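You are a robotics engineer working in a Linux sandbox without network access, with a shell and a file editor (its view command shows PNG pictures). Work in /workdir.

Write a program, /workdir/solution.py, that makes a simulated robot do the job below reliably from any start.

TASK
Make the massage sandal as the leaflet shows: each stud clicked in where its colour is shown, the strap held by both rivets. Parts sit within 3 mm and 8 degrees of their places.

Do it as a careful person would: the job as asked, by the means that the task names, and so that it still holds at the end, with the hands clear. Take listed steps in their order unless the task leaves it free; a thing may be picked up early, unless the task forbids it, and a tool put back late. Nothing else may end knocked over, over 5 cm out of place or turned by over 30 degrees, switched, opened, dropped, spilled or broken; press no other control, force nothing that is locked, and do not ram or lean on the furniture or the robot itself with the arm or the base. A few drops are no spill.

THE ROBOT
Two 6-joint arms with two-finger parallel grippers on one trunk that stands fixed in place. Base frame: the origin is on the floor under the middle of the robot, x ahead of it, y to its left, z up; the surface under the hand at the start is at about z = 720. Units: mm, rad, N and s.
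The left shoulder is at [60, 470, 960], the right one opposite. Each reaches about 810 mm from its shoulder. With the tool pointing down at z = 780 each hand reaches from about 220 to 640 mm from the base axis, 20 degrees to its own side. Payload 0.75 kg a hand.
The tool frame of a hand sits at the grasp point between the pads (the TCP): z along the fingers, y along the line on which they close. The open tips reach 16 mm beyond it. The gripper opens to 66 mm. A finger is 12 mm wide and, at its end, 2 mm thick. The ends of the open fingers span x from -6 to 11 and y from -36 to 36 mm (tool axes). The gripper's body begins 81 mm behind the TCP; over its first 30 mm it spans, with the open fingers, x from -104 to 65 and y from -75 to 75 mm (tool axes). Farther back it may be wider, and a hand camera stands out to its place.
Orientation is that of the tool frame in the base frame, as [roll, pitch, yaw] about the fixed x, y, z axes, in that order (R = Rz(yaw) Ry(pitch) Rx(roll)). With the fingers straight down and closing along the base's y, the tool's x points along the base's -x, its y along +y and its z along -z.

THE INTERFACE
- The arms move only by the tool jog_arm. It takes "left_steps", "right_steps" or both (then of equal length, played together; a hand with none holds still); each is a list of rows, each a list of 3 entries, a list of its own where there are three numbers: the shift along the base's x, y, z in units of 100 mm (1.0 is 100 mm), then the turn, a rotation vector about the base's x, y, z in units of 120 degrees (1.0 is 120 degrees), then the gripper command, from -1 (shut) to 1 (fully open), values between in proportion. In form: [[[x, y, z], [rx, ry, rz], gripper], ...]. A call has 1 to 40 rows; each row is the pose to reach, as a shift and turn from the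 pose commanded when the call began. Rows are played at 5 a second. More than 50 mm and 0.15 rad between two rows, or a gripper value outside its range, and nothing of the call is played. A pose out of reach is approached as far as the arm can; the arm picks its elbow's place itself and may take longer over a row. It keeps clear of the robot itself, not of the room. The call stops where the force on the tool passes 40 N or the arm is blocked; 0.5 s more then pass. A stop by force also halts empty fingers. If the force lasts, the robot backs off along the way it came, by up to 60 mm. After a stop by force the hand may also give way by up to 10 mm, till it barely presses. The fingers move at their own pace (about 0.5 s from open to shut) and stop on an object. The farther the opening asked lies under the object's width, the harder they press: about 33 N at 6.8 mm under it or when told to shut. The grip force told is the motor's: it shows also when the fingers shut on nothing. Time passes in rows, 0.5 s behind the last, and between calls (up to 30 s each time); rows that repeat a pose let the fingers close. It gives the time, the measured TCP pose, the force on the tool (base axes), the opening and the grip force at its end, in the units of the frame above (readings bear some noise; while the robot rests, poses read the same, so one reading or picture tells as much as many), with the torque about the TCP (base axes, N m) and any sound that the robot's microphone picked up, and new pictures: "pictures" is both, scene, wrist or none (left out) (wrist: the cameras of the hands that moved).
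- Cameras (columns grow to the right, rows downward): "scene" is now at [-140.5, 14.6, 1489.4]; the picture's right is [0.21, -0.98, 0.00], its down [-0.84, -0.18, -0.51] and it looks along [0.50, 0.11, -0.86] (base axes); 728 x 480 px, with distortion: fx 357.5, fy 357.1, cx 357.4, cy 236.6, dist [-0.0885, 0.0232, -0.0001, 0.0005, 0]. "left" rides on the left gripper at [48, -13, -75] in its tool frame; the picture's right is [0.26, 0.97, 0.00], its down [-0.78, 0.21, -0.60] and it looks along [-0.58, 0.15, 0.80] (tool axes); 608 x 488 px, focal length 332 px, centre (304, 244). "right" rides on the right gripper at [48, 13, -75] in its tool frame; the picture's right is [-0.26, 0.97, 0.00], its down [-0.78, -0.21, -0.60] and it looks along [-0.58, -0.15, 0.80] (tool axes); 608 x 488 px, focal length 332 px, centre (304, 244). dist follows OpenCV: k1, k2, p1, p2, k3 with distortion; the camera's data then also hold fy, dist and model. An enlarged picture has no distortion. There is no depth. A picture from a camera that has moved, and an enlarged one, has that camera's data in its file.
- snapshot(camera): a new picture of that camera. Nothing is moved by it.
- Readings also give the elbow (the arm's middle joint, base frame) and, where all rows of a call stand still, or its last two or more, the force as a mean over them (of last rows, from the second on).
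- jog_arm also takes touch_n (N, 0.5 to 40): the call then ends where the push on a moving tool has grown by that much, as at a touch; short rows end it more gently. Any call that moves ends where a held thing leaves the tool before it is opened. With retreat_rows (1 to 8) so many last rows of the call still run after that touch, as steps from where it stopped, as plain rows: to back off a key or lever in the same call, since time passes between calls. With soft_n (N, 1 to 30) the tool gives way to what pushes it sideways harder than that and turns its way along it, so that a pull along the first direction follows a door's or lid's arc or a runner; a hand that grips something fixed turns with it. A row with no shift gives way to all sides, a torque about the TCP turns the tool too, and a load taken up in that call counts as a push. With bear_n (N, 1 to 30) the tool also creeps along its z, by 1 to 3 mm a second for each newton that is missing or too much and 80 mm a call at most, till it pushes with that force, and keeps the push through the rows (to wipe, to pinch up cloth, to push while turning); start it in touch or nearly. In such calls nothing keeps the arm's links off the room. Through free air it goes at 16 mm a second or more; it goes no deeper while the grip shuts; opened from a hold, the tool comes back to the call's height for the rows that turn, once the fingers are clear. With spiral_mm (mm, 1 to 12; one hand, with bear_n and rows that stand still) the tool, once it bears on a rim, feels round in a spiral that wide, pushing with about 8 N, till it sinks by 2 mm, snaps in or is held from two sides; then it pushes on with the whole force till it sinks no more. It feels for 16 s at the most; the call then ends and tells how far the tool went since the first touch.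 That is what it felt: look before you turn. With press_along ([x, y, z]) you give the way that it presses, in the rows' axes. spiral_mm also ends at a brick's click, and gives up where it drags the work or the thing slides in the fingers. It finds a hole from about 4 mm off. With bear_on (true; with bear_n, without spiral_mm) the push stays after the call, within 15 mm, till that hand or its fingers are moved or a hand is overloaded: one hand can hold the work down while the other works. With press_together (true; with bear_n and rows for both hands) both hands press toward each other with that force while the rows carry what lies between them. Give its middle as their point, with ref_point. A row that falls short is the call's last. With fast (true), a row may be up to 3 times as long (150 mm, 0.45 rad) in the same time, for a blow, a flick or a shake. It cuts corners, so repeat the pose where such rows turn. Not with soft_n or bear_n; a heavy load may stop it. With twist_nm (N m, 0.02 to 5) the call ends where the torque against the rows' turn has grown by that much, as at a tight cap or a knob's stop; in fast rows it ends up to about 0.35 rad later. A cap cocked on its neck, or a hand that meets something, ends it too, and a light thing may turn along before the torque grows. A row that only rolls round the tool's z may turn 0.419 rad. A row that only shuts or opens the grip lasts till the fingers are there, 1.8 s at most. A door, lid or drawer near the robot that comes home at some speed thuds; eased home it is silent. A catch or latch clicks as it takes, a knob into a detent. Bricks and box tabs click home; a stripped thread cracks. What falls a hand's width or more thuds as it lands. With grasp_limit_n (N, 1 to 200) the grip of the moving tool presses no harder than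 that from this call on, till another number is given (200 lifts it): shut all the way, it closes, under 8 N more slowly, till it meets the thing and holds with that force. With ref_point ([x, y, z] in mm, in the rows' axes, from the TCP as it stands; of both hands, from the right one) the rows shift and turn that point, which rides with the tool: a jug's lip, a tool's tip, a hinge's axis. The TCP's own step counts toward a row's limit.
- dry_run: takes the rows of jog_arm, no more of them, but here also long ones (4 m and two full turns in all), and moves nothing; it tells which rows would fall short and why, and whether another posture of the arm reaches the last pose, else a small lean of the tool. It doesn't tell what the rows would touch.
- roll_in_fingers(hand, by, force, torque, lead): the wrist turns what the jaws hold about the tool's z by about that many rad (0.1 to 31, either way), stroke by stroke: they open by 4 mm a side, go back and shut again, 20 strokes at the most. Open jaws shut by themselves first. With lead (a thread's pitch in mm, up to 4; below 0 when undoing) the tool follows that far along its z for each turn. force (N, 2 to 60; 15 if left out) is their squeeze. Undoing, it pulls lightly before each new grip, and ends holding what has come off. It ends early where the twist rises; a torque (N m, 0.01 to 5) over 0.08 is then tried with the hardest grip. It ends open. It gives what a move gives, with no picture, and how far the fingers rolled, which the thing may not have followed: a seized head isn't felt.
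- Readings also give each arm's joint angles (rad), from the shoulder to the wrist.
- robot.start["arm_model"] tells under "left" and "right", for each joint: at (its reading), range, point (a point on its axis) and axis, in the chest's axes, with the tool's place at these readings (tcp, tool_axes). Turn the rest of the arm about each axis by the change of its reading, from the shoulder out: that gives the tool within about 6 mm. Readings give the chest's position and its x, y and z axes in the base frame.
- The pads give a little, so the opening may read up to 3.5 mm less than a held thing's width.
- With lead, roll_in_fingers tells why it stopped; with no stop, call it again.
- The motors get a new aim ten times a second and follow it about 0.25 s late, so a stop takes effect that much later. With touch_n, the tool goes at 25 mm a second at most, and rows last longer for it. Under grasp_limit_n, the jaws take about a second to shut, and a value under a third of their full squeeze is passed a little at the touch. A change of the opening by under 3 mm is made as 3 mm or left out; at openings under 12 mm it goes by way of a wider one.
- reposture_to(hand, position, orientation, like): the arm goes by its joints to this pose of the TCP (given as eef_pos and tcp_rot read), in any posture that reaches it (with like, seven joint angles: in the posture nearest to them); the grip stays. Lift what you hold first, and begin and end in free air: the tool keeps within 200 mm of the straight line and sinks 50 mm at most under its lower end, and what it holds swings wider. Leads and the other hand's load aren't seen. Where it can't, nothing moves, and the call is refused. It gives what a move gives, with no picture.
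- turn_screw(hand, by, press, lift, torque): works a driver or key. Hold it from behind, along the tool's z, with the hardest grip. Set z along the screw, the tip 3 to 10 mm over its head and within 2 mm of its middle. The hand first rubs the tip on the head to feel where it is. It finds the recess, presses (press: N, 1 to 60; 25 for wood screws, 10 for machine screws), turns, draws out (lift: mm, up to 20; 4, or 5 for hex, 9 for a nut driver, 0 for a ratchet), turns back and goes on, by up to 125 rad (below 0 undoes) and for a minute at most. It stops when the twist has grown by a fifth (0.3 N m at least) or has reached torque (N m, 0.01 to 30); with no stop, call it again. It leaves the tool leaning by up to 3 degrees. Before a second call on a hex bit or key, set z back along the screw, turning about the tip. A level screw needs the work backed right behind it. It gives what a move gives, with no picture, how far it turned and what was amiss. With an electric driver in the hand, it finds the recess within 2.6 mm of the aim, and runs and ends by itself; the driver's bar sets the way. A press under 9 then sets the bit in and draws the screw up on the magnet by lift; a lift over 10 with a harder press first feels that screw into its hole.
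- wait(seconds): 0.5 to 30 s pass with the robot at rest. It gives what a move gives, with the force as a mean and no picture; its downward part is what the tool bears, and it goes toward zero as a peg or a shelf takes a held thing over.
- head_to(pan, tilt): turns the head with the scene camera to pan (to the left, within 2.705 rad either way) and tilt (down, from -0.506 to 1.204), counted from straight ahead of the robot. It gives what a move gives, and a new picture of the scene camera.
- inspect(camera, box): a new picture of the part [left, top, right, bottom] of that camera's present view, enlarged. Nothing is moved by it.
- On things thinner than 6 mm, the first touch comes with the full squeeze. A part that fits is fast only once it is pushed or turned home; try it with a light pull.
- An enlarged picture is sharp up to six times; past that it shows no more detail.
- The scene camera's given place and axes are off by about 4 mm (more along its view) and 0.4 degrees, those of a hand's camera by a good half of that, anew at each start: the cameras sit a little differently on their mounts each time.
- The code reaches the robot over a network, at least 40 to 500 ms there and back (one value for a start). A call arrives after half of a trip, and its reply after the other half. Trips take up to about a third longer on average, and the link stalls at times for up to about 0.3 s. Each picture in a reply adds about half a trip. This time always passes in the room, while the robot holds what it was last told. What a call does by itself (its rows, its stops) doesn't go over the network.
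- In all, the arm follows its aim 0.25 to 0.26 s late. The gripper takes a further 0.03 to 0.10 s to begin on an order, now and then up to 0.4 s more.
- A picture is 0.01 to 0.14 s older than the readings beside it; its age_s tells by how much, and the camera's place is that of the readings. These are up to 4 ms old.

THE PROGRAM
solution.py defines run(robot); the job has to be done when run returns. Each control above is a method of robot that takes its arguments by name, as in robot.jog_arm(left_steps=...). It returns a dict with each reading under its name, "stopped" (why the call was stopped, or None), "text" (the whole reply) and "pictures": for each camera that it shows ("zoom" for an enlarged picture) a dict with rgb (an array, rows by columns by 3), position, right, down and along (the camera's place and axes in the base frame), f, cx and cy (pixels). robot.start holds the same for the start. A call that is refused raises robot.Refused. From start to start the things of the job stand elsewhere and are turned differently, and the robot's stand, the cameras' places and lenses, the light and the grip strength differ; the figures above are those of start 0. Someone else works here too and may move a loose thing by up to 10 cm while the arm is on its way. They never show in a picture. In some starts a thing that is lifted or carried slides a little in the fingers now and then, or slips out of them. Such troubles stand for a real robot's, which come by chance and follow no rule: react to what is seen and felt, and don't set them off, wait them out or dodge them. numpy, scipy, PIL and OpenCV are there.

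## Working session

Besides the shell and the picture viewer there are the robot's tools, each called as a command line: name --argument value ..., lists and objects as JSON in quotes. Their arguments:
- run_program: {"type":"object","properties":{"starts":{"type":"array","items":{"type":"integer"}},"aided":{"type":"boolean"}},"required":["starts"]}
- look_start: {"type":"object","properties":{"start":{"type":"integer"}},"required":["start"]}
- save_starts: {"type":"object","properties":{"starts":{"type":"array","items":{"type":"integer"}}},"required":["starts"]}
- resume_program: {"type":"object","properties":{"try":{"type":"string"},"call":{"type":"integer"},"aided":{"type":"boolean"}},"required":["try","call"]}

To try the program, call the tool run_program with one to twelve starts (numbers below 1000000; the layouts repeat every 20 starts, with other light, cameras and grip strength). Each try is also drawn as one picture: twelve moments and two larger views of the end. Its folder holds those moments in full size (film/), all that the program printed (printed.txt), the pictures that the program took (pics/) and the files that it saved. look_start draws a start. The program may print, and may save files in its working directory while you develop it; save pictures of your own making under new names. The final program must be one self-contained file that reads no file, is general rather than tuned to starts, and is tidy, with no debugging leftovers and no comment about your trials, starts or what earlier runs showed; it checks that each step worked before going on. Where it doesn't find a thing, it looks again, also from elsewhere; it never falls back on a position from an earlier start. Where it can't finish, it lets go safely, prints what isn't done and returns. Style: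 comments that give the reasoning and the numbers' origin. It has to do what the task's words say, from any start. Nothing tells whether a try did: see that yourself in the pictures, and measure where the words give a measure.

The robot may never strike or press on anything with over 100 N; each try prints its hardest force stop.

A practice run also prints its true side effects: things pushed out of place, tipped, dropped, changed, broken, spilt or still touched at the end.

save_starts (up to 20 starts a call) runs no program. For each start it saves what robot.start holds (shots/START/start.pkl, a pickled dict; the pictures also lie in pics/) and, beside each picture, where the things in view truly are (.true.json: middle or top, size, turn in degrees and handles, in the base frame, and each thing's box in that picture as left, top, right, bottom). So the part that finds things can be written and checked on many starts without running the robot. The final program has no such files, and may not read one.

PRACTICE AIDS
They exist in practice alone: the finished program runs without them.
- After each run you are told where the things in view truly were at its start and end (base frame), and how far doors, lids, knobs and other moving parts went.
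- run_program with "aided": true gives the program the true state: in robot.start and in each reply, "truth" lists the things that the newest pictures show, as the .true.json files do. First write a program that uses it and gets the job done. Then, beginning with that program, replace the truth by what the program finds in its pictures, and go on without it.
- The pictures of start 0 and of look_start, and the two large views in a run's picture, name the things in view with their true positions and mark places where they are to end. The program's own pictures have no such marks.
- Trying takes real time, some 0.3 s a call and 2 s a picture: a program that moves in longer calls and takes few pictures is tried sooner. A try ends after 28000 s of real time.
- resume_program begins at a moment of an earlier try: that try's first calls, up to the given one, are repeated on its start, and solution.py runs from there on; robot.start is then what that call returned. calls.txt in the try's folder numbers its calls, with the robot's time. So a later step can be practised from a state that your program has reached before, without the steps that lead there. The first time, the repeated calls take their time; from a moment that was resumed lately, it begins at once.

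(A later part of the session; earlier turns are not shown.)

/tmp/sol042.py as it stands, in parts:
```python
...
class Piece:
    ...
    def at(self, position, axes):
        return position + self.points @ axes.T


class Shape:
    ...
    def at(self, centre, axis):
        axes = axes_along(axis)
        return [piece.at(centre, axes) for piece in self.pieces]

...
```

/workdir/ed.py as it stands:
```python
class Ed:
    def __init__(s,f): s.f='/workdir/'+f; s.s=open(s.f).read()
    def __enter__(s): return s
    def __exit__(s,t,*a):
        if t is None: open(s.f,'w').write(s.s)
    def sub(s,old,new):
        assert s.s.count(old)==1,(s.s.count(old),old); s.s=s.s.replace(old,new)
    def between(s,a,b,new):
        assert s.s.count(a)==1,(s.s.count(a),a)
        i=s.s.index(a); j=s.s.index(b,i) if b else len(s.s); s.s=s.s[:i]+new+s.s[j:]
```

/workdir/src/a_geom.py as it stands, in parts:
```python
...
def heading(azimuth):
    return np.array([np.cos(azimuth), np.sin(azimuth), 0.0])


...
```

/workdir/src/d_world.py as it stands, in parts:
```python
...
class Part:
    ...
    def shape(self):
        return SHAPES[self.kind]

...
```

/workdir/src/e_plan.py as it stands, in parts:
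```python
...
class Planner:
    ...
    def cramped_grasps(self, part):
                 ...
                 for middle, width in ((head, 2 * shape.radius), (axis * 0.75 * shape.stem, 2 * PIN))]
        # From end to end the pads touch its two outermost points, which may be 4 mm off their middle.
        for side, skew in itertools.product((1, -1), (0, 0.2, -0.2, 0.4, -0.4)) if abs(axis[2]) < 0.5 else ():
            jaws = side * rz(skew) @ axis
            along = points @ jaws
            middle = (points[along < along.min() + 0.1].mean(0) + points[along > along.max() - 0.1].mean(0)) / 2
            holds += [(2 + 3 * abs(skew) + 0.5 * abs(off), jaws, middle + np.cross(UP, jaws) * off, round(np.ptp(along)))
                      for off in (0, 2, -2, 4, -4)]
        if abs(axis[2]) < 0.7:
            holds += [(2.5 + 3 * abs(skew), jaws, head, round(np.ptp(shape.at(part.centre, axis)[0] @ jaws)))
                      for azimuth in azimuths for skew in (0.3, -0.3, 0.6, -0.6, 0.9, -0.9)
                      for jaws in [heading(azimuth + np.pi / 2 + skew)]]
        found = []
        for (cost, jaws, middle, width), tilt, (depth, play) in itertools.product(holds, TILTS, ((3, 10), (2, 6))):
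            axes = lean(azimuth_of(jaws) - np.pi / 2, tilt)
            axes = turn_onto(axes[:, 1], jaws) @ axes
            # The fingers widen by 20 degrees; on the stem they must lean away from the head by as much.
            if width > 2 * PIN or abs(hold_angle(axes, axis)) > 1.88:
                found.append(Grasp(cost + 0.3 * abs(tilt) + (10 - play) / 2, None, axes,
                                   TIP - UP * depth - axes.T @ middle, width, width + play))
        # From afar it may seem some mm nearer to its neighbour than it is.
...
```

View /workdir/v/a.png

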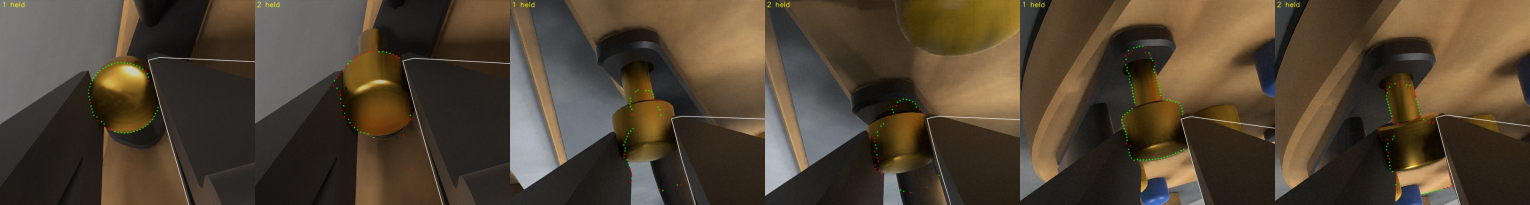

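```bash
cd /workdir && cat > /tmp/e1.py <<'EOF'
from ed import Ed
with Ed('src/e_plan.py') as e:
    e.sub('''        if abs(axis[2]) < 0.7:
            holds += [(2.5 + 3 * abs(skew), jaws, head, round(np.ptp(shape.at(part.centre, axis)[0] @ jaws)))
                      for azimuth in azimuths for skew in (0.3, -0.3, 0.6, -0.6, 0.9, -0.9)
                      for jaws in [heading(azimuth + np.pi / 2 + skew)]]
''', '''        # A stem that slopes down passes under a finger, so the jaws may then be right across it.
        skews = np.arange(0.3, 1.6 if axis[2] < -0.4 else 1.0, 0.3) if abs(axis[2]) < 0.7 else ()
        for azimuth, side, skew in itertools.product(azimuths, (1, -1), skews):
            jaws = heading(azimuth + np.pi / 2 + side * skew)
            holds.append((2.5 + 3 * min(skew, 1), jaws, head, round(np.ptp(shape.at(part.centre, axis)[0] @ jaws))))
''')
EOF
PYTHONPATH=. python3 /tmp/e1.py && ./rs.sh 043_start1005 713 4
```

```text
runs/043_start1005
```

resume_program --try "043_start1005" --call 713 --aided true

```text
start 1005: the program ran to its end; ended at 1540 s after 133 calls; force stops 0; side effects: none; picture: runs/052_start1005/film.png
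truly, at the start (base frame, mm): wooden sandal sole middle [596.0, -133.0, 742.0], turned 69.0 degrees; black sandal strap middle [392.0, -39.0, 763.0], turned -19.0 degrees; large red massage stud middle [472.0, 100.0, 747.0], turned -91.0 degrees; medium yellow massage stud middle [362.0, 169.0, 738.0], turned -58.0 degrees; small blue massage stud middle [468.0, -320.0, 746.0], turned -91.0 degrees; large red massage stud middle [588.0, -321.0, 740.0], turned 89.0 degrees; medium yellow massage stud middle [528.0, 66.0, 738.0], turned 10.0 degrees; small blue massage stud middle [359.0, 132.0, 736.0], turned -90.0 degrees; medium yellow massage stud middle [507.0, -397.0, 737.0], turned -20.0 degrees; large red massage stud middle [549.0, 193.0, 741.0], turned 79.0 degrees; medium yellow massage stud middle [454.0, -409.0, 738.0], turned -19.0 degrees; small blue massage stud middle [478.0, 197.0, 736.0], turned 51.0 degrees; brass rivet middle [357.0, -322.0, 736.0], turned -74.0 degrees; brass rivet middle [363.0, -390.0, 736.0], turned -70.0 degrees; grey work board middle [460.0, -110.0, 732.0], turned -91.0 degrees
truly, at the end (base frame, mm): wooden sandal sole middle [382.0, -37.0, 742.0], turned -65.0 degrees; black sandal strap middle [390.0, -60.0, 780.0], turned -64.0 degrees; large red massage stud middle [378.0, 8.0, 756.0], turned 153.0 degrees; medium yellow massage stud middle [365.0, 41.0, 756.0], turned 79.0 degrees; small blue massage stud middle [331.0, 25.0, 755.0], turned 173.0 degrees; large red massage stud middle [439.0, -102.0, 756.0], turned -43.0 degrees; medium yellow massage stud middle [396.0, -71.0, 756.0], turned 103.0 degrees; small blue massage stud middle [378.0, -37.0, 755.0], turned 162.0 degrees; medium yellow massage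 stud middle [345.0, -9.0, 756.0], turned -15.0 degrees; large red massage stud middle [335.0, 62.0, 756.0], turned 85.0 degrees; medium yellow massage stud middle [400.0, -118.0, 756.0], turned 165.0 degrees; small blue massage stud middle [436.0, -138.0, 755.0], turned 17.0 degrees; brass rivet middle [412.0, -261.0, 736.0], turned -123.0 degrees; brass rivet middle [363.0, -390.0, 736.0], turned -69.0 degrees
Not done: 2 brass part(s) not clicked in
```

```bash
cd /workdir && python3 sm.py 052; grep -E "^PICK|squeeze|grip miss|^options" runs/052*/log.txt | cut -c1-150 | head -24
```

```text
== runs/052_start1005
@713 r ye(493,-392,736) a44 lay | @738 r ye(394,-234,738) a50 SET4 | @780 strap r felt | @820 r br(344,-316,736) a-100 lay END ['2 brass part(s) not clicked in']
options [('ye', 16.5)]
PICK right yellow [493.1, -392.0, 736.6] [0.81, 0.13, -0.57] tool [-0.07, 0.76, -0.64] angle 44.11 width 16 26
    grip miss [-0.28, 0.26, 0.33] False
      squeeze 3 16.2
      squeeze 10 15.8
      squeeze 200 14.9
options [('ye', 0.3)]
PICK right yellow [394.0, -234.8, 738.0] [0.92, -0.39, 0.0] tool [0.59, -0.25, -0.77] angle 50.0 width 16 29
    grip miss [-1.18, 0.31, -0.66] False
      squeeze 3 15.2
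      squeeze 10 14.9
      squeeze 200 14.2
PICK STRAP right 0.88 [-0.2, -0.1, -0.98] 49.0
      squeeze 3 49.0
      squeeze 10 48.6
      squeeze 200 48.6
options [('br', 7.2), ('br', 7.0)]
PICK right brass [344.1, -316.3, 736.0] [0.94, 0.34, 0.0] tool [-0.16, -0.06, -0.98] angle -100.0 width 12 25
    grip miss [-0.33, -0.34, -0.72] False
      squeeze 3 11.4
      squeeze 10 11.4
      squeeze 200 10.9
```

```bash
cd /workdir && ls && cat mk.sh final.sh && ls runs | tail -30 && cat exp/full.py
```

```text
__pycache__
bad.py
ckb.sh
depths.py
dev.py
ed.py
exp
feels.py
final.sh
holds.py
lay.py
lib.py
m.py
mk.sh
mk_strapset.py
mont.py
pics
plot.py
pm.py
rs.sh
runs
seg.sh
shots
sm.py
sm.sh
solution.py
src
src_old
start0
strapset.pkl
t_a.py
t_b.py
t_b1.py
t_b2.py
t_band.py
t_band2.py
t_body.py
t_c.py
t_cl.py
t_d.py
t_fing.py
t_fr.py
t_fr2.py
t_fr3.py
t_fr4.py
t_fr5.py
t_fr6.py
t_fr7.py
t_fr8.py
t_fr9.py
t_gap.py
t_hold.py
t_id.py
t_id2.py
t_id3.py
t_kp.py
t_late.py
t_out.py
t_plan.py
t_plan2.py
t_plan3.py
t_plan4.py
t_pnp.py
t_prof.py
t_riv.py
t_s.py
t_s1.py
t_s10.py
t_s11.py
t_s12.py
t_s2.py
t_s3.py
t_s4.py
t_s5.py
t_s6.py
t_s7.py
t_s8.py
t_s9.py
t_st.py
t_st2.py
t_st3.py
t_strap.py
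t_w2.py
t_wall.py
t_world.py
t_x.py
v
#!/bin/bash
# usage: mk.sh extra.py ...   (dev build)
cd /workdir; cat $(ls src/[a-m]_*.py) src/z_dev.py "$@" > solution.py; python3 -m py_compile solution.py
#!/bin/bash
cd /workdir; cat $(ls src/[a-m]_*.py) | grep -v '#DEV' > ${1:-solution.py}; python3 -m py_compile ${1:-solution.py}; wc -l ${1:-solution.py}
042_start1003
042_start1004
042_start1005
042_start1006
042_start1007
042_start1008
042_start1009
042_start1014
042_start1018
043_start1005
043_start1007
043_start1009
043_start1010
043_start1011
043_start1012
043_start1013
043_start1015
043_start1016
043_start1017
043_start1019
043_start34
044_start1009
045_start1009
046_start47
047_start43
048_start49
049_start47
050_start43
051_start1009
052_start1005
MOST_STEPS = 60
```

```bash
cd /workdir && ./mk.sh exp/full.py && wc -l solution.py && cat src/z_dev.py | head -120 && grep -n "truth" solution.py | head
```

```text
2884 solution.py


# ---- development only
import pickle, time, json, traceback
LOG = open('log.txt', 'w')
JLOG = open('joints.txt', 'w')
def fmt(x):
    if isinstance(x, np.ndarray): return np.round(x.astype(float), 1 if np.abs(x).max(initial=0) > 3 else 2).tolist()
    if isinstance(x, (float, np.floating)): return round(float(x), 2)
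    return x
def log(*a): print(*[fmt(x) for x in a], file=LOG, flush=True)
COUNT = [0]
def dump(tag, view, hulls=(), dots=()):
    COUNT[0] += 1
    im = np.ascontiguousarray(view.rgb[..., ::-1].astype(np.uint8))
    for p in hulls:
        if view.depth(p).min() > 5: cv2.polylines(im, [np.int32(Hull(view, p).corners * 16)], True, (255, 255, 255), 1, cv2.LINE_AA, 4)
    for d in dots: cv2.circle(im, tuple(np.int32(np.array(d[:2]) * 16).tolist()), int(16 * (d[2] if len(d) > 2 else 1.5)), (255, 0, 255), 1, cv2.LINE_AA, 4)
    for es, gs in getattr(view, 'traced', {}).values():
        for e, g in zip(es, gs): cv2.circle(im, tuple(np.int32(e * 16).tolist()), 16, (0, 255, 0) if g else (0, 0, 255), -1, cv2.LINE_AA, 4)
    cv2.putText(im, '%d %s' % (COUNT[0], tag), (4, 16), 0, .55, (0, 255, 255), 1, cv2.LINE_AA)
    cv2.imwrite('d%03d_%s.jpg' % (COUNT[0], tag.split()[0]), im); log('    d%d' % COUNT[0], tag)
def state(arm, tag):
    r = arm.link.last; P, R = arm.pose()
    txt = [l for l in r.get('text', '').split('\n') if l and not l.startswith(('left', 'right', 'chest', 'head', 't:', 'the right tool went', 'the left tool went', 'stops so far'))]
    log('  [%s]' % tag, r['t'], P, 'F', arm.read('force'), 'w', arm.read('grip_width'), (r.get('stopped') or '')[:90], ' | '.join(txt)[:120])
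def truth(link, name, near):
    T = [t for t in link.last.get('truth', []) if name in t['name']]
    if T:
        t = min(T, key=lambda t: norm(np.array(t['centre']) - near)); return t['centre'], t['yaw'], t['tilt']
def freeze(x):
    if isinstance(x, (Link, Arm)) and freeze.depth > 0: return ('REF', getattr(x, 'name', 'link'))
    if isinstance(x, View): return ('OBJ', 'View', {k: v for k, v in x.__dict__.items() if k in ('f', 'centre', 'size', 'origin', 'axes')})
    if type(x).__module__ == Part.__module__ and hasattr(x, '__dict__'):
        freeze.depth += 1; d = {k: freeze(v) for k, v in x.__dict__.items()}; freeze.depth -= 1
        return ('OBJ', type(x).__name__, d)
    return [freeze(v) for v in x] if isinstance(x, list) else x
freeze.depth = 0
def thaw(x, refs):
    if isinstance(x, tuple) and len(x) and isinstance(x[0], str) and x[0] == 'REF': return refs[x[1]]
    if isinstance(x, tuple) and len(x) and isinstance(x[0], str) and x[0] == 'OBJ':
        o = object.__new__(globals()[x[1]]); o.__dict__.update({k: thaw(v, refs) for k, v in x[2].items()}); return o
    return [thaw(v, refs) for v in x] if isinstance(x, list) else x
CALLS = [0]
def checkpoint(job):
    last = {k: v for k, v in job.link.last.items() if k not in ('pictures', 'truth')}
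    pickle.dump((CALLS[0], last, job.link.clicks, freeze(job), [freeze(a) for a in job.arms]), open('ck%d.pkl' % CALLS[0], 'wb'))
    log('--- step at call', CALLS[0], 't', job.link.last['t'], 'cpu', time.process_time())
RESUME = None
def restored(robot):
    import base64
    CALLS[0], last, clicks, j, arms = pickle.loads(base64.b64decode(RESUME))
    robot.start = {**last, **robot.start}
    job = Job(robot); job.link.clicks = clicks
    refs = {'link': job.link, **{a.name: a for a in job.arms}}
    for a, f in zip(job.arms, arms): a.__dict__.update(thaw(f, refs).__dict__)
    old = thaw(j, refs).__dict__; job.world.__dict__.update(old.pop('world').__dict__); job.__dict__.update(old)
    parts, job.world.parts = job.world.parts, []
    for p in parts:
        q = Part(p.kind, p.middle, p.ray, p.level); q.__dict__.update(p.__dict__); job.world.parts.append(q)
    return job

def run(robot):
    job = restored(robot) if RESUME else Job(robot)
    try: job.work()
    except Exception: log('CRASH', traceback.format_exc())
1382:        log('sole', len(seen), len(spots), pose[0], np.degrees(turn_vector(pose[1])), truth(self.link, 'sole', middle))  #DEV
1424:                log('strap', self.strap[0] + self.strap[1] @ [22.2, 0, 26], np.degrees(turn_vector(self.strap[1])), truth(self.link, 'strap', middle))  #DEV
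2122:        log('examine', part.kind, flaw, part.centre, axis, level, 'seen-off', centre - part.centre, truth(self.link, part.kind, part.centre))  #DEV
2399:        log('SET', kind, k, k in world.clicked, 'attempt', attempt, truth(self.link, kind, mouth))  #DEV
2445:        log('PRESSED', k, k in world.clicked, k in self.silent, truth(self.link, KINDS[k], top))  #DEV
2844:def truth(link, name, near):
2845:    T = [t for t in link.last.get('truth', []) if name in t['name']]
2863:    last = {k: v for k, v in job.link.last.items() if k not in ('pictures', 'truth')}
```

run_program --starts '[100,101,102,103,104,105,106,107,108,109,110,114]' --aided true

```text
start 100: the program ran to its end; ended at 2207 s after 1158 calls; force stops 0; side effects: none; picture: runs/053_start100/film.png
truly, at the start (base frame, mm): wooden sandal sole middle [501.0, 1.0, 742.0], turned -9.0 degrees; black sandal strap middle [410.0, 233.0, 763.0], turned -158.0 degrees; large red massage stud middle [504.0, 251.0, 741.0], turned -87.0 degrees; medium yellow massage stud middle [391.0, 359.0, 738.0], turned -119.0 degrees; large red massage stud middle [520.0, -110.0, 747.0], turned -90.0 degrees; medium yellow massage stud middle [623.0, 327.0, 730.0], turned -3.0 degrees; small blue massage stud middle [420.0, 310.0, 746.0], turned -90.0 degrees; large red massage stud middle [638.0, 398.0, 731.0], turned 86.0 degrees; medium yellow massage stud middle [470.0, -160.0, 746.0], turned -90.0 degrees; small blue massage stud middle [470.0, 360.0, 746.0], turned -90.0 degrees; brass rivet middle [361.0, -122.0, 736.0], turned 69.0 degrees; brass rivet middle [380.0, -173.0, 736.0], turned 88.0 degrees; horsehair polish brush middle [650.0, -580.0, 738.0], turned -78.0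 degrees; steel dish for used swabs middle [650.0, -400.0, 729.0], turned -2.0 degrees; grey work board middle [460.0, 100.0, 732.0], turned -90.0 degrees; polish tin lid middle [790.0, -580.0, 738.0], turned -90.0 degrees
truly, at the end (base frame, mm): wooden sandal sole middle [378.0, 105.0, 742.0], turned -76.0 degrees; black sandal strap middle [382.0, 81.0, 780.0], turned -76.0 degrees; large red massage stud middle [384.0, 151.0, 756.0], turned 135.0 degrees; medium yellow massage stud middle [385.0, 69.0, 756.0], turned 165.0 degrees; small blue massage stud middle [375.0, 107.0, 755.0], turned 18.0 degrees; large red massage stud middle [421.0, 30.0, 756.0], turned -58.0 degrees; medium yellow massage stud middle [377.0, 186.0, 756.0], turned -90.0 degrees; small blue massage stud middle [411.0, -4.0, 755.0], turned 155.0 degrees; medium yellow massage stud middle [348.0, 140.0, 756.0], turned -137.0 degrees; large red massage stud middle [352.0, 212.0, 756.0], turned 163.0 degrees; medium yellow massage stud middle [380.0, 23.0, 756.0], turned -100.0 degrees; small blue massage stud middle [341.0, 177.0, 755.0], turned -133.0 degrees; brass rivet middle [337.0, 100.0, 756.0], turned 78.0 degrees; brass rivet middle [413.0, 118.0, 756.0], turned 61.0 degrees
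Did not work: a red part is not where it was
Done: ten studs and both rivets have clicked in.

start 101: the program ran to its end; ended at 1819 s after 916 calls; force stops 0; side effects: none; picture: runs/053_start101/film.png
truly, at the start (base frame, mm): wooden sandal sole middle [472.0, 0.0, 742.0], turned -90.0 degrees; black sandal strap middle [339.0, 54.0, 763.0], turned -18.0 degrees; large red massage stud middle [420.0, 210.0, 747.0], turned -90.0 degrees; medium yellow massage stud middle [370.0, 260.0, 746.0], turned -90.0 degrees; small blue massage stud middle [420.0, -210.0, 746.0], turned -90.0 degrees; large red massage stud middle [540.0, -210.0, 740.0], turned 88.0 degrees; medium yellow massage stud middle [537.0, 178.0, 738.0], turned -80.0 degrees; small blue massage stud middle [384.0, 155.0, 736.0], turned 49.0 degrees; medium yellow massage stud middle [517.0, -245.0, 738.0], turned -35.0 degrees; large red massage stud middle [488.0, 319.0, 741.0], turned 81.0 degrees; medium yellow massage stud middle [434.0, -305.0, 738.0], turned 5.0 degrees; small blue massage stud middle [420.0, 260.0, 746.0], turned -90.0 degrees; brass rivet middle [335.0, -180.0, 736.0], turned 5.0 degrees; brass rivet middle [310.0, -242.0, 736.0], turned 19.0 degrees; grey work board middle [410.0, 0.0, 732.0], turned -90.0 degrees
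truly, at the end (base frame, mm): wooden sandal sole middle [370.0, 24.0, 742.0], turned -144.0 degrees; black sandal strap middle [349.0, 12.0, 780.0], turned -144.0 degrees; large red massage stud middle [414.0, 36.0, 756.0], turned -134.0 degrees; medium yellow massage stud middle [444.0, 55.0, 756.0], turned -147.0 degrees; small blue massage stud middle [281.0, -47.0, 755.0], turned 166.0 degrees; large red massage stud middle [317.0, -44.0, 756.0], turned 60.0 degrees; medium yellow massage stud middle [391.0, 65.0, 756.0], turned -178.0 degrees; small blue massage stud middle [370.0, 28.0, 755.0], turned 106.0 degrees; medium yellow massage stud middle [294.0, -8.0, 756.0], turned -44.0 degrees; large red massage stud middle [459.0, 88.0, 756.0], turned 37.0 degrees; medium yellow massage stud middle [339.0, 4.0, 756.0], turned -30.0 degrees; small blue massage stud middle [422.0, 85.0, 755.0], turned -119.0 degrees; brass rivet middle [395.0, -3.0, 756.0], turned 48.0 degrees; brass rivet middle [349.0, 60.0, 756.0], turned 45.0 degrees
Did not work: the strap is not where it was
Done: ten studs and both rivets have clicked in.

start 102: the program ran to its end; ended at 1644 s after 863 calls; force stops 1, the hardest at 42 N; side effects: none; picture: runs/053_start102/film.png
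truly, at the start (base frame, mm): wooden sandal sole middle [471.0, 10.0, 742.0], turned -91.0 degrees; black sandal strap middle [308.0, 48.0, 763.0], turned -58.0 degrees; large red massage stud middle [397.0, 186.0, 741.0], turned -123.0 degrees; medium yellow massage stud middle [336.0, 274.0, 738.0], turned -139.0 degrees; small blue massage stud middle [415.0, -199.0, 746.0], turned -91.0 degrees; large red massage stud middle [508.0, -199.0, 741.0], turned 17.0 degrees; medium yellow massage stud middle [472.0, 220.0, 746.0], turned -91.0 degrees; small blue massage stud middle [322.0, 181.0, 736.0], turned 172.0 degrees; medium yellow massage stud middle [563.0, -219.0, 730.0], turned 25.0 degrees; large red massage stud middle [538.0, 252.0, 741.0], turned -135.0 degrees; medium yellow massage stud middle [404.0, -288.0, 738.0], turned -125.0 degrees; small blue massage stud middle [435.0, 317.0, 736.0], turned -63.0 degrees; brass rivet middle [365.0, -198.0, 743.0], turned -91.0 degrees; brass rivet middle [334.0, -216.0, 736.0], turned 134.0 degrees; grey work board middle [409.0, 11.0, 732.0], turned -91.0 degrees
truly, at the end (base frame, mm): wooden sandal sole middle [417.0, -30.0, 742.0], turned -89.0 degrees; black sandal strap middle [415.0, -54.0, 780.0], turned -88.0 degrees; large red massage stud middle [432.0, 14.0, 756.0], turned 149.0 degrees; medium yellow massage stud middle [401.0, -111.0, 756.0], turned 134.0 degrees; small blue massage stud middle [425.0, -143.0, 755.0], turned -107.0 degrees; large red massage stud middle [443.0, -112.0, 756.0], turned 17.0 degrees; medium yellow massage stud middle [434.0, 49.0, 756.0], turned -148.0 degrees; small blue massage stud middle [397.0, 48.0, 755.0], turned -167.0 degrees; medium yellow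 massage stud middle [395.0, 11.0, 756.0], turned 120.0 degrees; large red massage stud middle [415.0, 80.0, 756.0], turned -167.0 degrees; medium yellow massage stud middle [416.0, -67.0, 756.0], turned -179.0 degrees; small blue massage stud middle [414.0, -28.0, 755.0], turned 91.0 degrees; brass rivet middle [376.0, -26.0, 756.0], turned 76.0 degrees; brass rivet middle [454.0, -25.0, 756.0], turned 107.0 degrees
Did not work: it is not where it was
Done: ten studs and both rivets have clicked in.

start 103: the program ran to its end; ended at 2084 s after 1095 calls; force stops 0; side effects: none; picture: runs/053_start103/film.png
truly, at the start (base frame, mm): wooden sandal sole middle [539.0, -217.0, 742.0], turned -59.0 degrees; black sandal strap middle [311.0, -166.0, 763.0], turned 83.0 degrees; large red massage stud middle [395.0, -26.0, 741.0], turned 108.0 degrees; medium yellow massage stud middle [329.0, 35.0, 738.0], turned -56.0 degrees; small blue massage stud middle [420.0, -410.0, 746.0], turned -90.0 degrees; large red massage stud middle [470.0, -410.0, 747.0], turned -90.0 degrees; medium yellow massage stud middle [470.0, 10.0, 746.0], turned -90.0 degrees; small blue massage stud middle [297.0, -29.0, 736.0], turned 19.0 degrees; medium yellow massage stud middle [509.0, -469.0, 738.0], turned 0.0 degrees; large red massage stud middle [437.0, 189.0, 730.0], turned 61.0 degrees; medium yellow massage stud middle [420.0, -460.0, 746.0], turned -90.0 degrees; small blue massage stud middle [392.0, 107.0, 736.0], turned -88.0 degrees; brass rivet middle [311.0, -443.0, 736.0], turned -60.0 degrees; brass rivet middle [315.0, -477.0, 736.0], turned 53.0 degrees; grey work board middle [410.0, -200.0, 732.0], turned -90.0 degrees; cream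 brush cup middle [610.0, -570.0, 768.0], turned -90.0 degrees
truly, at the end (base frame, mm): wooden sandal sole middle [334.0, -129.0, 742.0], turned -63.0 degrees; black sandal strap middle [342.0, -152.0, 780.0], turned -63.0 degrees; large red massage stud middle [328.0, -83.0, 756.0], turned 135.0 degrees; medium yellow massage stud middle [354.0, -209.0, 756.0], turned -77.0 degrees; small blue massage stud middle [330.0, -129.0, 755.0], turned -130.0 degrees; large red massage stud middle [392.0, -192.0, 756.0], turned -63.0 degrees; medium yellow massage stud middle [348.0, -163.0, 756.0], turned -45.0 degrees; small blue massage stud middle [282.0, -68.0, 755.0], turned -61.0 degrees; medium yellow massage stud middle [296.0, -102.0, 756.0], turned -43.0 degrees; large red massage stud middle [284.0, -31.0, 756.0], turned -43.0 degrees; medium yellow massage stud middle [315.0, -51.0, 756.0], turned -71.0 degrees; small blue massage stud middle [390.0, -228.0, 755.0], turned -93.0 degrees; brass rivet middle [365.0, -109.0, 756.0], turned 144.0 degrees; brass rivet middle [295.0, -144.0, 756.0], turned 122.0 degrees
Done: ten studs and both rivets have clicked in.

start 104: the program ran to its end; ended at 2248 s after 1064 calls; force stops 0; side effects: none; picture: runs/053_start104/film.png
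truly, at the start (base frame, mm): wooden sandal sole middle [458.0, -64.0, 742.0], turned -7.0 degrees; black sandal strap middle [362.0, 80.0, 763.0], turned 51.0 degrees; large red massage stud middle [435.0, 217.0, 741.0], turned -10.0 degrees; medium yellow massage stud middle [346.0, 359.0, 738.0], turned 49.0 degrees; small blue massage stud middle [420.0, -160.0, 746.0], turned -90.0 degrees; large red massage stud middle [539.0, -185.0, 741.0], turned 83.0 degrees; medium yellow massage stud middle [500.0, 232.0, 738.0], turned 6.0 degrees; small blue massage stud middle [329.0, 271.0, 736.0], turned 29.0 degrees; medium yellow massage stud middle [536.0, -242.0, 738.0], turned -96.0 degrees; large red massage stud middle [503.0, 348.0, 741.0], turned -32.0 degrees; medium yellow massage stud middle [447.0, -245.0, 738.0], turned 84.0 degrees; small blue massage stud middle [448.0, 366.0, 736.0], turned 30.0 degrees; brass rivet middle [370.0, -160.0, 743.0], turned -90.0 degrees; brass rivet middle [396.0, -262.0, 736.0], turned 14.0 degrees; grey work board middle [410.0, 50.0, 732.0], turned -90.0 degrees
truly, at the end (base frame, mm): wooden sandal sole middle [401.0, -72.0, 742.0], turned 0.0 degrees; black sandal strap middle [425.0, -74.0, 780.0], turned 0.0 degrees; large red massage stud middle [358.0, -56.0, 756.0], turned 20.0 degrees; medium yellow massage stud middle [438.0, -74.0, 756.0], turned -180.0 degrees; small blue massage stud middle [515.0, -66.0, 755.0], turned -135.0 degrees; large red massage stud middle [484.0, -48.0, 756.0], turned 11.0 degrees; medium yellow massage stud middle [360.0, -93.0, 756.0], turned -61.0 degrees; small blue massage stud middle [323.0, -91.0, 755.0], turned -106.0 degrees; large red massage stud middle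 [291.0, -72.0, 756.0], turned 176.0 degrees; medium yellow massage stud middle [323.0, -54.0, 756.0], turned -73.0 degrees; small blue massage stud middle [399.0, -75.0, 755.0], turned 151.0 degrees; brass rivet middle [397.0, -35.0, 756.0], turned 159.0 degrees; brass rivet middle [397.0, -113.0, 756.0], turned 178.0 degrees; horsehair polish brush middle [600.0, -630.0, 738.0], turned -78.0 degrees
Did not work: it is not where it was
Did not work: the blue part has moved in the fingers
Done: ten studs and both rivets have clicked in.

start 105: the program ran to its end; ended at 1865 s after 1048 calls; force stops 0; side effects: none; picture: runs/053_start105/film.png
truly, at the start (base frame, mm): wooden sandal sole middle [596.0, -133.0, 742.0], turned 69.0 degrees; black sandal strap middle [392.0, -39.0, 763.0], turned -19.0 degrees; large red massage stud middle [472.0, 100.0, 747.0], turned -91.0 degrees; medium yellow massage stud middle [362.0, 169.0, 738.0], turned -58.0 degrees; small blue massage stud middle [468.0, -320.0, 746.0], turned -91.0 degrees; large red massage stud middle [588.0, -321.0, 740.0], turned 89.0 degrees; medium yellow massage stud middle [528.0, 66.0, 738.0], turned 10.0 degrees; small blue massage stud middle [359.0, 132.0, 736.0], turned -90.0 degrees; medium yellow massage stud middle [507.0, -397.0, 737.0], turned -20.0 degrees; large red massage stud middle [549.0, 193.0, 741.0], turned 79.0 degrees; medium yellow massage stud middle [454.0, -409.0, 738.0], turned -19.0 degrees; small blue massage stud middle [478.0, 197.0, 736.0], turned 51.0 degrees; brass rivet middle [357.0, -322.0, 736.0], turned -74.0 degrees; brass rivet middle [363.0, -390.0, 736.0], turned -70.0 degrees; grey work board middle [460.0, -110.0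, 732.0], turned -91.0 degrees
truly, at the end (base frame, mm): wooden sandal sole middle [370.0, -47.0, 742.0], turned -75.0 degrees; black sandal strap middle [375.0, -71.0, 780.0], turned -75.0 degrees; large red massage stud middle [374.0, -1.0, 756.0], turned -100.0 degrees; medium yellow massage stud middle [366.0, 33.0, 756.0], turned 97.0 degrees; small blue massage stud middle [331.0, 23.0, 755.0], turned 176.0 degrees; large red massage stud middle [415.0, -121.0, 756.0], turned 63.0 degrees; medium yellow massage stud middle [378.0, -83.0, 756.0], turned -126.0 degrees; small blue massage stud middle [366.0, -46.0, 755.0], turned -89.0 degrees; medium yellow massage stud middle [339.0, -13.0, 756.0], turned 30.0 degrees; large red massage stud middle [341.0, 59.0, 756.0], turned 68.0 degrees; medium yellow massage stud middle [374.0, -130.0, 756.0], turned -90.0 degrees; small blue massage stud middle [406.0, -155.0, 755.0], turned -76.0 degrees; brass rivet middle [404.0, -33.0, 756.0], turned 61.0 degrees; brass rivet middle [329.0, -54.0, 756.0], turned 91.0 degrees
Did not work: it is not where it was
Done: ten studs and both rivets have clicked in.

start 106: the program ran to its end; ended at 1629 s after 941 calls; force stops 0; side effects: none; picture: runs/053_start106/film.png
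truly, at the start (base frame, mm): wooden sandal sole middle [581.0, -55.0, 742.0], turned -49.0 degrees; black sandal strap middle [340.0, -20.0, 763.0], turned -20.0 degrees; large red massage stud middle [476.0, 116.0, 741.0], turned -103.0 degrees; medium yellow massage stud middle [395.0, 252.0, 738.0], turned -125.0 degrees; small blue massage stud middle [470.0, -260.0, 746.0], turned -90.0 degrees; large red massage stud middle [565.0, -263.0, 741.0], turned -169.0 degrees; medium yellow massage stud middle [574.0, 125.0, 738.0], turned -131.0 degrees; small blue massage stud middle [365.0, 132.0, 736.0], turned -57.0 degrees; medium yellow massage stud middle [545.0, -351.0, 738.0], turned 31.0 degrees; large red massage stud middle [578.0, 187.0, 741.0], turned -81.0 degrees; medium yellow massage stud middle [470.0, -310.0, 746.0], turned -90.0 degrees; small blue massage stud middle [470.0, 210.0, 746.0], turned -90.0 degrees; brass rivet middle [420.0, -260.0, 743.0], turned -90.0 degrees; brass rivet middle [358.0, -352.0, 736.0], turned 0.0 degrees; grey work board middle [460.0, -50.0, 732.0], turned -90.0 degrees
truly, at the end (base frame, mm): wooden sandal sole middle [394.0, -26.0, 742.0], turned -51.0 degrees; black sandal strap middle [408.0, -47.0, 780.0], turned -51.0 degrees; large red massage stud middle [380.0, 18.0, 756.0], turned -120.0 degrees; medium yellow massage stud middle [360.0, 46.0, 756.0], turned 62.0 degrees; small blue massage stud middle [470.0, -112.0, 755.0], turned 164.0 degrees; large red massage stud middle [465.0, -76.0, 756.0], turned -56.0 degrees; medium yellow massage stud middle [416.0, -56.0, 756.0], turned -119.0 degrees; small blue massage stud middle [391.0, -26.0, 755.0], turned -180.0 degrees; medium yellow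 massage stud middle [431.0, -101.0, 756.0], turned 18.0 degrees; large red massage stud middle [326.0, 60.0, 756.0], turned -72.0 degrees; medium yellow massage stud middle [352.0, -7.0, 756.0], turned -149.0 degrees; small blue massage stud middle [331.0, 23.0, 755.0], turned -127.0 degrees; brass rivet middle [360.0, -48.0, 756.0], turned 135.0 degrees; brass rivet middle [421.0, 0.0, 756.0], turned -178.0 degrees
Did not work: the yellow part does not look as it should
Done: ten studs and both rivets have clicked in.

start 107: the program ran to its end; ended at 1577 s after 875 calls; force stops 0; side effects: none; picture: runs/053_start107/film.png
truly, at the start (base frame, mm): wooden sandal sole middle [541.0, -145.0, 742.0], turned -131.0 degrees; black sandal strap middle [321.0, -125.0, 763.0], turned -143.0 degrees; large red massage stud middle [417.0, 40.0, 740.0], turned 0.0 degrees; medium yellow massage stud middle [340.0, 168.0, 738.0], turned -114.0 degrees; small blue massage stud middle [420.0, -310.0, 746.0], turned -90.0 degrees; large red massage stud middle [517.0, -311.0, 741.0], turned 73.0 degrees; medium yellow massage stud middle [513.0, 135.0, 738.0], turned -65.0 degrees; small blue massage stud middle [377.0, 20.0, 736.0], turned -60.0 degrees; medium yellow massage stud middle [464.0, -396.0, 738.0], turned -86.0 degrees; large red massage stud middle [519.0, 182.0, 741.0], turned -91.0 degrees; medium yellow massage stud middle [420.0, -360.0, 746.0], turned -90.0 degrees; small blue massage stud middle [420.0, 160.0, 746.0], turned -90.0 degrees; brass rivet middle [311.0, -326.0, 736.0], turned -56.0 degrees; brass rivet middle [391.0, -399.0, 736.0], turned -8.0 degrees; grey work board middle [410.0, -100.0, 732.0], turned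 -90.0 degrees; cream brush cup middle [610.0, -470.0, 768.0], turned -90.0 degrees
truly, at the end (base frame, mm): wooden sandal sole middle [375.0, -110.0, 742.0], turned -158.0 degrees; black sandal strap middle [352.0, -118.0, 780.0], turned -158.0 degrees; large red massage stud middle [478.0, -69.0, 756.0], turned -89.0 degrees; medium yellow massage stud middle [406.0, -75.0, 756.0], turned 135.0 degrees; small blue massage stud middle [441.0, -63.0, 755.0], turned 165.0 degrees; large red massage stud middle [307.0, -163.0, 756.0], turned 70.0 degrees; medium yellow massage stud middle [294.0, -123.0, 756.0], turned 117.0 degrees; small blue massage stud middle [376.0, -106.0, 755.0], turned -60.0 degrees; medium yellow massage stud middle [340.0, -122.0, 756.0], turned -44.0 degrees; large red massage stud middle [421.0, -109.0, 756.0], turned 168.0 degrees; medium yellow massage stud middle [455.0, -98.0, 756.0], turned 169.0 degrees; small blue massage stud middle [272.0, -158.0, 755.0], turned 150.0 degrees; brass rivet middle [393.0, -143.0, 756.0], turned -133.0 degrees; brass rivet middle [364.0, -70.0, 756.0], turned 1.0 degrees
Did not work: it is not where it was
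Done: ten studs and both rivets have clicked in.

start 108: the program ran to its end; ended at 2207 s after 1175 calls; force stops 0; side effects: none; picture: runs/053_start108/film.png
truly, at the start (base frame, mm): wooden sandal sole middle [522.0, -50.0, 742.0], turned -90.0 degrees; black sandal strap middle [400.0, -64.0, 763.0], turned -178.0 degrees; large red massage stud middle [493.0, 123.0, 741.0], turned -145.0 degrees; medium yellow massage stud middle [335.0, 192.0, 738.0], turned 60.0 degrees; small blue massage stud middle [470.0, -260.0, 746.0], turned -90.0 degrees; large red massage stud middle [572.0, -306.0, 741.0], turned 166.0 degrees; medium yellow massage stud middle [549.0, 154.0, 738.0], turned -62.0 degrees; small blue massage stud middle [385.0, 129.0, 736.0], turned -19.0 degrees; medium yellow massage stud middle [557.0, -349.0, 738.0], turned -47.0 degrees; large red massage stud middle [529.0, 260.0, 741.0], turned 2.0 degrees; medium yellow massage stud middle [495.0, -352.0, 738.0], turned -87.0 degrees; small blue massage stud middle [439.0, 269.0, 736.0], turned 31.0 degrees; brass rivet middle [420.0, -260.0, 743.0], turned -90.0 degrees; brass rivet middle [366.0, -352.0, 736.0], turned -34.0 degrees; grey work board middle [460.0, -50.0, 732.0], turned -90.0 degrees
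truly, at the end (base frame, mm): wooden sandal sole middle [378.0, -58.0, 742.0], turned -95.0 degrees; black sandal strap middle [374.0, -82.0, 780.0], turned -94.0 degrees; large red massage stud middle [398.0, -16.0, 756.0], turned -109.0 degrees; medium yellow massage stud middle [403.0, 18.0, 756.0], turned 165.0 degrees; small blue massage stud middle [375.0, -172.0, 755.0], turned 166.0 degrees; large red massage stud middle [395.0, -143.0, 756.0], turned 59.0 degrees; medium yellow massage stud middle [354.0, -137.0, 756.0], turned 145.0 degrees; small blue massage stud middle [366.0, 21.0, 755.0], turned 89.0 degrees; medium yellow massage stud middle [361.0, -15.0, 756.0], turned -62.0 degrees; large red massage stud middle [387.0, 52.0, 756.0], turned -20.0 degrees; medium yellow massage stud middle [373.0, -95.0, 756.0], turned -107.0 degrees; small blue massage stud middle [375.0, -56.0, 755.0], turned 75.0 degrees; brass rivet middle [338.0, -51.0, 756.0], turned 76.0 degrees; brass rivet middle [415.0, -57.0, 756.0], turned 44.0 degrees
Done: ten studs and both rivets have clicked in.

start 109: the program ran to its end; ended at 2158 s after 1124 calls; force stops 0; side effects: none; picture: runs/053_start109/film.png
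truly, at the start (base frame, mm): wooden sandal sole middle [535.0, -190.0, 742.0], turned -174.0 degrees; black sandal strap middle [383.0, -41.0, 763.0], turned 27.0 degrees; large red massage stud middle [477.0, 108.0, 747.0], turned -90.0 degrees; medium yellow massage stud middle [316.0, 130.0, 730.0], turned 180.0 degrees; small blue massage stud middle [474.0, -312.0, 746.0], turned -90.0 degrees; large red massage stud middle [551.0, -291.0, 741.0], turned 57.0 degrees; medium yellow massage stud middle [499.0, 67.0, 738.0], turned -107.0 degrees; small blue massage stud middle [459.0, 58.0, 736.0], turned -96.0 degrees; medium yellow massage stud middle [555.0, -352.0, 738.0], turned 65.0 degrees; large red massage stud middle [527.0, 157.0, 747.0], turned -90.0 degrees; medium yellow massage stud middle [477.0, -398.0, 738.0], turned 57.0 degrees; small blue massage stud middle [483.0, 190.0, 736.0], turned 37.0 degrees; brass rivet middle [375.0, -317.0, 736.0], turned 69.0 degrees; brass rivet middle [361.0, -376.0, 736.0], turned 64.0 degrees; grey work board middle [465.0, -102.0, 732.0], turned -90.0 degrees
truly, at the end (base frame, mm): wooden sandal sole middle [380.0, -50.0, 742.0], turned -110.0 degrees; black sandal strap middle [370.0, -72.0, 780.0], turned -110.0 degrees; large red massage stud middle [417.0, 53.0, 756.0], turned -49.0 degrees; medium yellow massage stud middle [366.0, -84.0, 756.0], turned -123.0 degrees; small blue massage stud middle [389.0, 30.0, 755.0], turned -108.0 degrees; large red massage stud middle [410.0, -15.0, 756.0], turned 39.0 degrees; medium yellow massage stud middle [336.0, -120.0, 756.0], turned 89.0 degrees; small blue massage stud middle [378.0, -47.0, 755.0], turned -33.0 degrees; medium yellow massage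 stud middle [374.0, -4.0, 756.0], turned -90.0 degrees; large red massage stud middle [375.0, -136.0, 756.0], turned -152.0 degrees; medium yellow massage stud middle [424.0, 17.0, 756.0], turned -5.0 degrees; small blue massage stud middle [347.0, -159.0, 755.0], turned -61.0 degrees; brass rivet middle [416.0, -59.0, 756.0], turned 119.0 degrees; brass rivet middle [343.0, -33.0, 756.0], turned 92.0 degrees
Did not work: the fingers do not get round a yellow part
Did not work: the fingers missed a yellow part
Did not work: the fingers missed a blue part
Did not work: the fingers missed a blue part
Done: ten studs and both rivets have clicked in.

start 110: the program ran to its end; ended at 1728 s after 898 calls; force stops 0; side effects: none; picture: runs/053_start110/film.png
truly, at the start (base frame, mm): wooden sandal sole middle [477.0, 29.0, 742.0], turned 88.0 degrees; black sandal strap middle [317.0, 126.0, 763.0], turned -85.0 degrees; large red massage stud middle [420.0, 260.0, 747.0], turned -90.0 degrees; medium yellow massage stud middle [287.0, 349.0, 738.0], turned -29.0 degrees; small blue massage stud middle [420.0, -160.0, 746.0], turned -90.0 degrees; large red massage stud middle [522.0, -183.0, 741.0], turned -48.0 degrees; medium yellow massage stud middle [467.0, 222.0, 738.0], turned -37.0 degrees; small blue massage stud middle [273.0, 253.0, 736.0], turned 89.0 degrees; medium yellow massage stud middle [532.0, -236.0, 738.0], turned -55.0 degrees; large red massage stud middle [472.0, 342.0, 741.0], turned 94.0 degrees; medium yellow massage stud middle [446.0, -257.0, 738.0], turned 0.0 degrees; small blue massage stud middle [420.0, 310.0, 746.0], turned -90.0 degrees; brass rivet middle [350.0, -133.0, 736.0], turned 81.0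 degrees; brass rivet middle [386.0, -278.0, 726.0], turned -88.0 degrees; grey work board middle [410.0, 50.0, 732.0], turned -90.0 degrees
truly, at the end (base frame, mm): wooden sandal sole middle [391.0, -16.0, 742.0], turned 141.0 degrees; black sandal strap middle [373.0, 0.0, 780.0], turned 141.0 degrees; large red massage stud middle [312.0, 17.0, 756.0], turned -140.0 degrees; medium yellow massage stud middle [440.0, -80.0, 756.0], turned 106.0 degrees; small blue massage stud middle [464.0, -51.0, 755.0], turned -119.0 degrees; large red massage stud middle [477.0, -86.0, 756.0], turned -50.0 degrees; medium yellow massage stud middle [364.0, 9.0, 756.0], turned 92.0 degrees; medium yellow massage stud middle [340.0, 49.0, 756.0], turned -45.0 degrees; large red massage stud middle [414.0, -56.0, 756.0], turned -47.0 degrees; medium yellow massage stud middle [436.0, -26.0, 756.0], turned 166.0 degrees; small blue massage stud middle [299.0, 51.0, 755.0], turned -143.0 degrees; brass rivet middle [371.0, -48.0, 756.0], turned -58.0 degrees
Did not work: the brass part has moved in the fingers
Done: ten studs and both rivets have clicked in.

start 114: the program ran to its end; ended at 1942 s after 1019 calls; force stops 0; side effects: none; picture: runs/053_start114/film.png
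truly, at the start (base frame, mm): wooden sandal sole middle [540.0, 19.0, 742.0], turned -50.0 degrees; black sandal strap middle [313.0, 19.0, 763.0], turned -112.0 degrees; large red massage stud middle [420.0, 210.0, 747.0], turned -90.0 degrees; medium yellow massage stud middle [327.0, 285.0, 738.0], turned -126.0 degrees; small blue massage stud middle [420.0, -210.0, 746.0], turned -90.0 degrees; large red massage stud middle [517.0, -237.0, 741.0], turned -36.0 degrees; medium yellow massage stud middle [470.0, 210.0, 746.0], turned -90.0 degrees; small blue massage stud middle [273.0, 237.0, 736.0], turned 64.0 degrees; medium yellow massage stud middle [488.0, -293.0, 738.0], turned 69.0 degrees; large red massage stud middle [491.0, 312.0, 741.0], turned -63.0 degrees; medium yellow massage stud middle [420.0, -260.0, 746.0], turned -90.0 degrees; small blue massage stud middle [399.0, 306.0, 736.0], turned -141.0 degrees; brass rivet middle [370.0, -210.0, 743.0], turned -90.0 degrees; brass rivet middle [297.0, -282.0, 736.0], turned -153.0 degrees; grey work board middle [410.0, 0.0, 732.0], turned -90.0 degrees
truly, at the end (base frame, mm): wooden sandal sole middle [383.0, -120.0, 742.0], turned 14.0 degrees; black sandal strap middle [407.0, -115.0, 780.0], turned 14.0 degrees; large red massage stud middle [276.0, -146.0, 756.0], turned 124.0 degrees; medium yellow massage stud middle [419.0, -113.0, 756.0], turned 132.0 degrees; small blue massage stud middle [492.0, -86.0, 755.0], turned -153.0 degrees; large red massage stud middle [337.0, -114.0, 756.0], turned -14.0 degrees; medium yellow massage stud middle [303.0, -121.0, 756.0], turned -179.0 degrees; small blue massage stud middle [382.0, -123.0, 755.0], turned 164.0 degrees; medium yellow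 massage stud middle [348.0, -150.0, 756.0], turned -60.0 degrees; large red massage stud middle [458.0, -76.0, 756.0], turned -155.0 degrees; small blue massage stud middle [312.0, -157.0, 755.0], turned -41.0 degrees; brass rivet middle [370.0, -85.0, 756.0], turned 118.0 degrees; brass rivet middle [389.0, -160.0, 756.0], turned -164.0 degrees
Did not work: the blue part does not look as it should
Done: ten studs and both rivets have clicked in.
```

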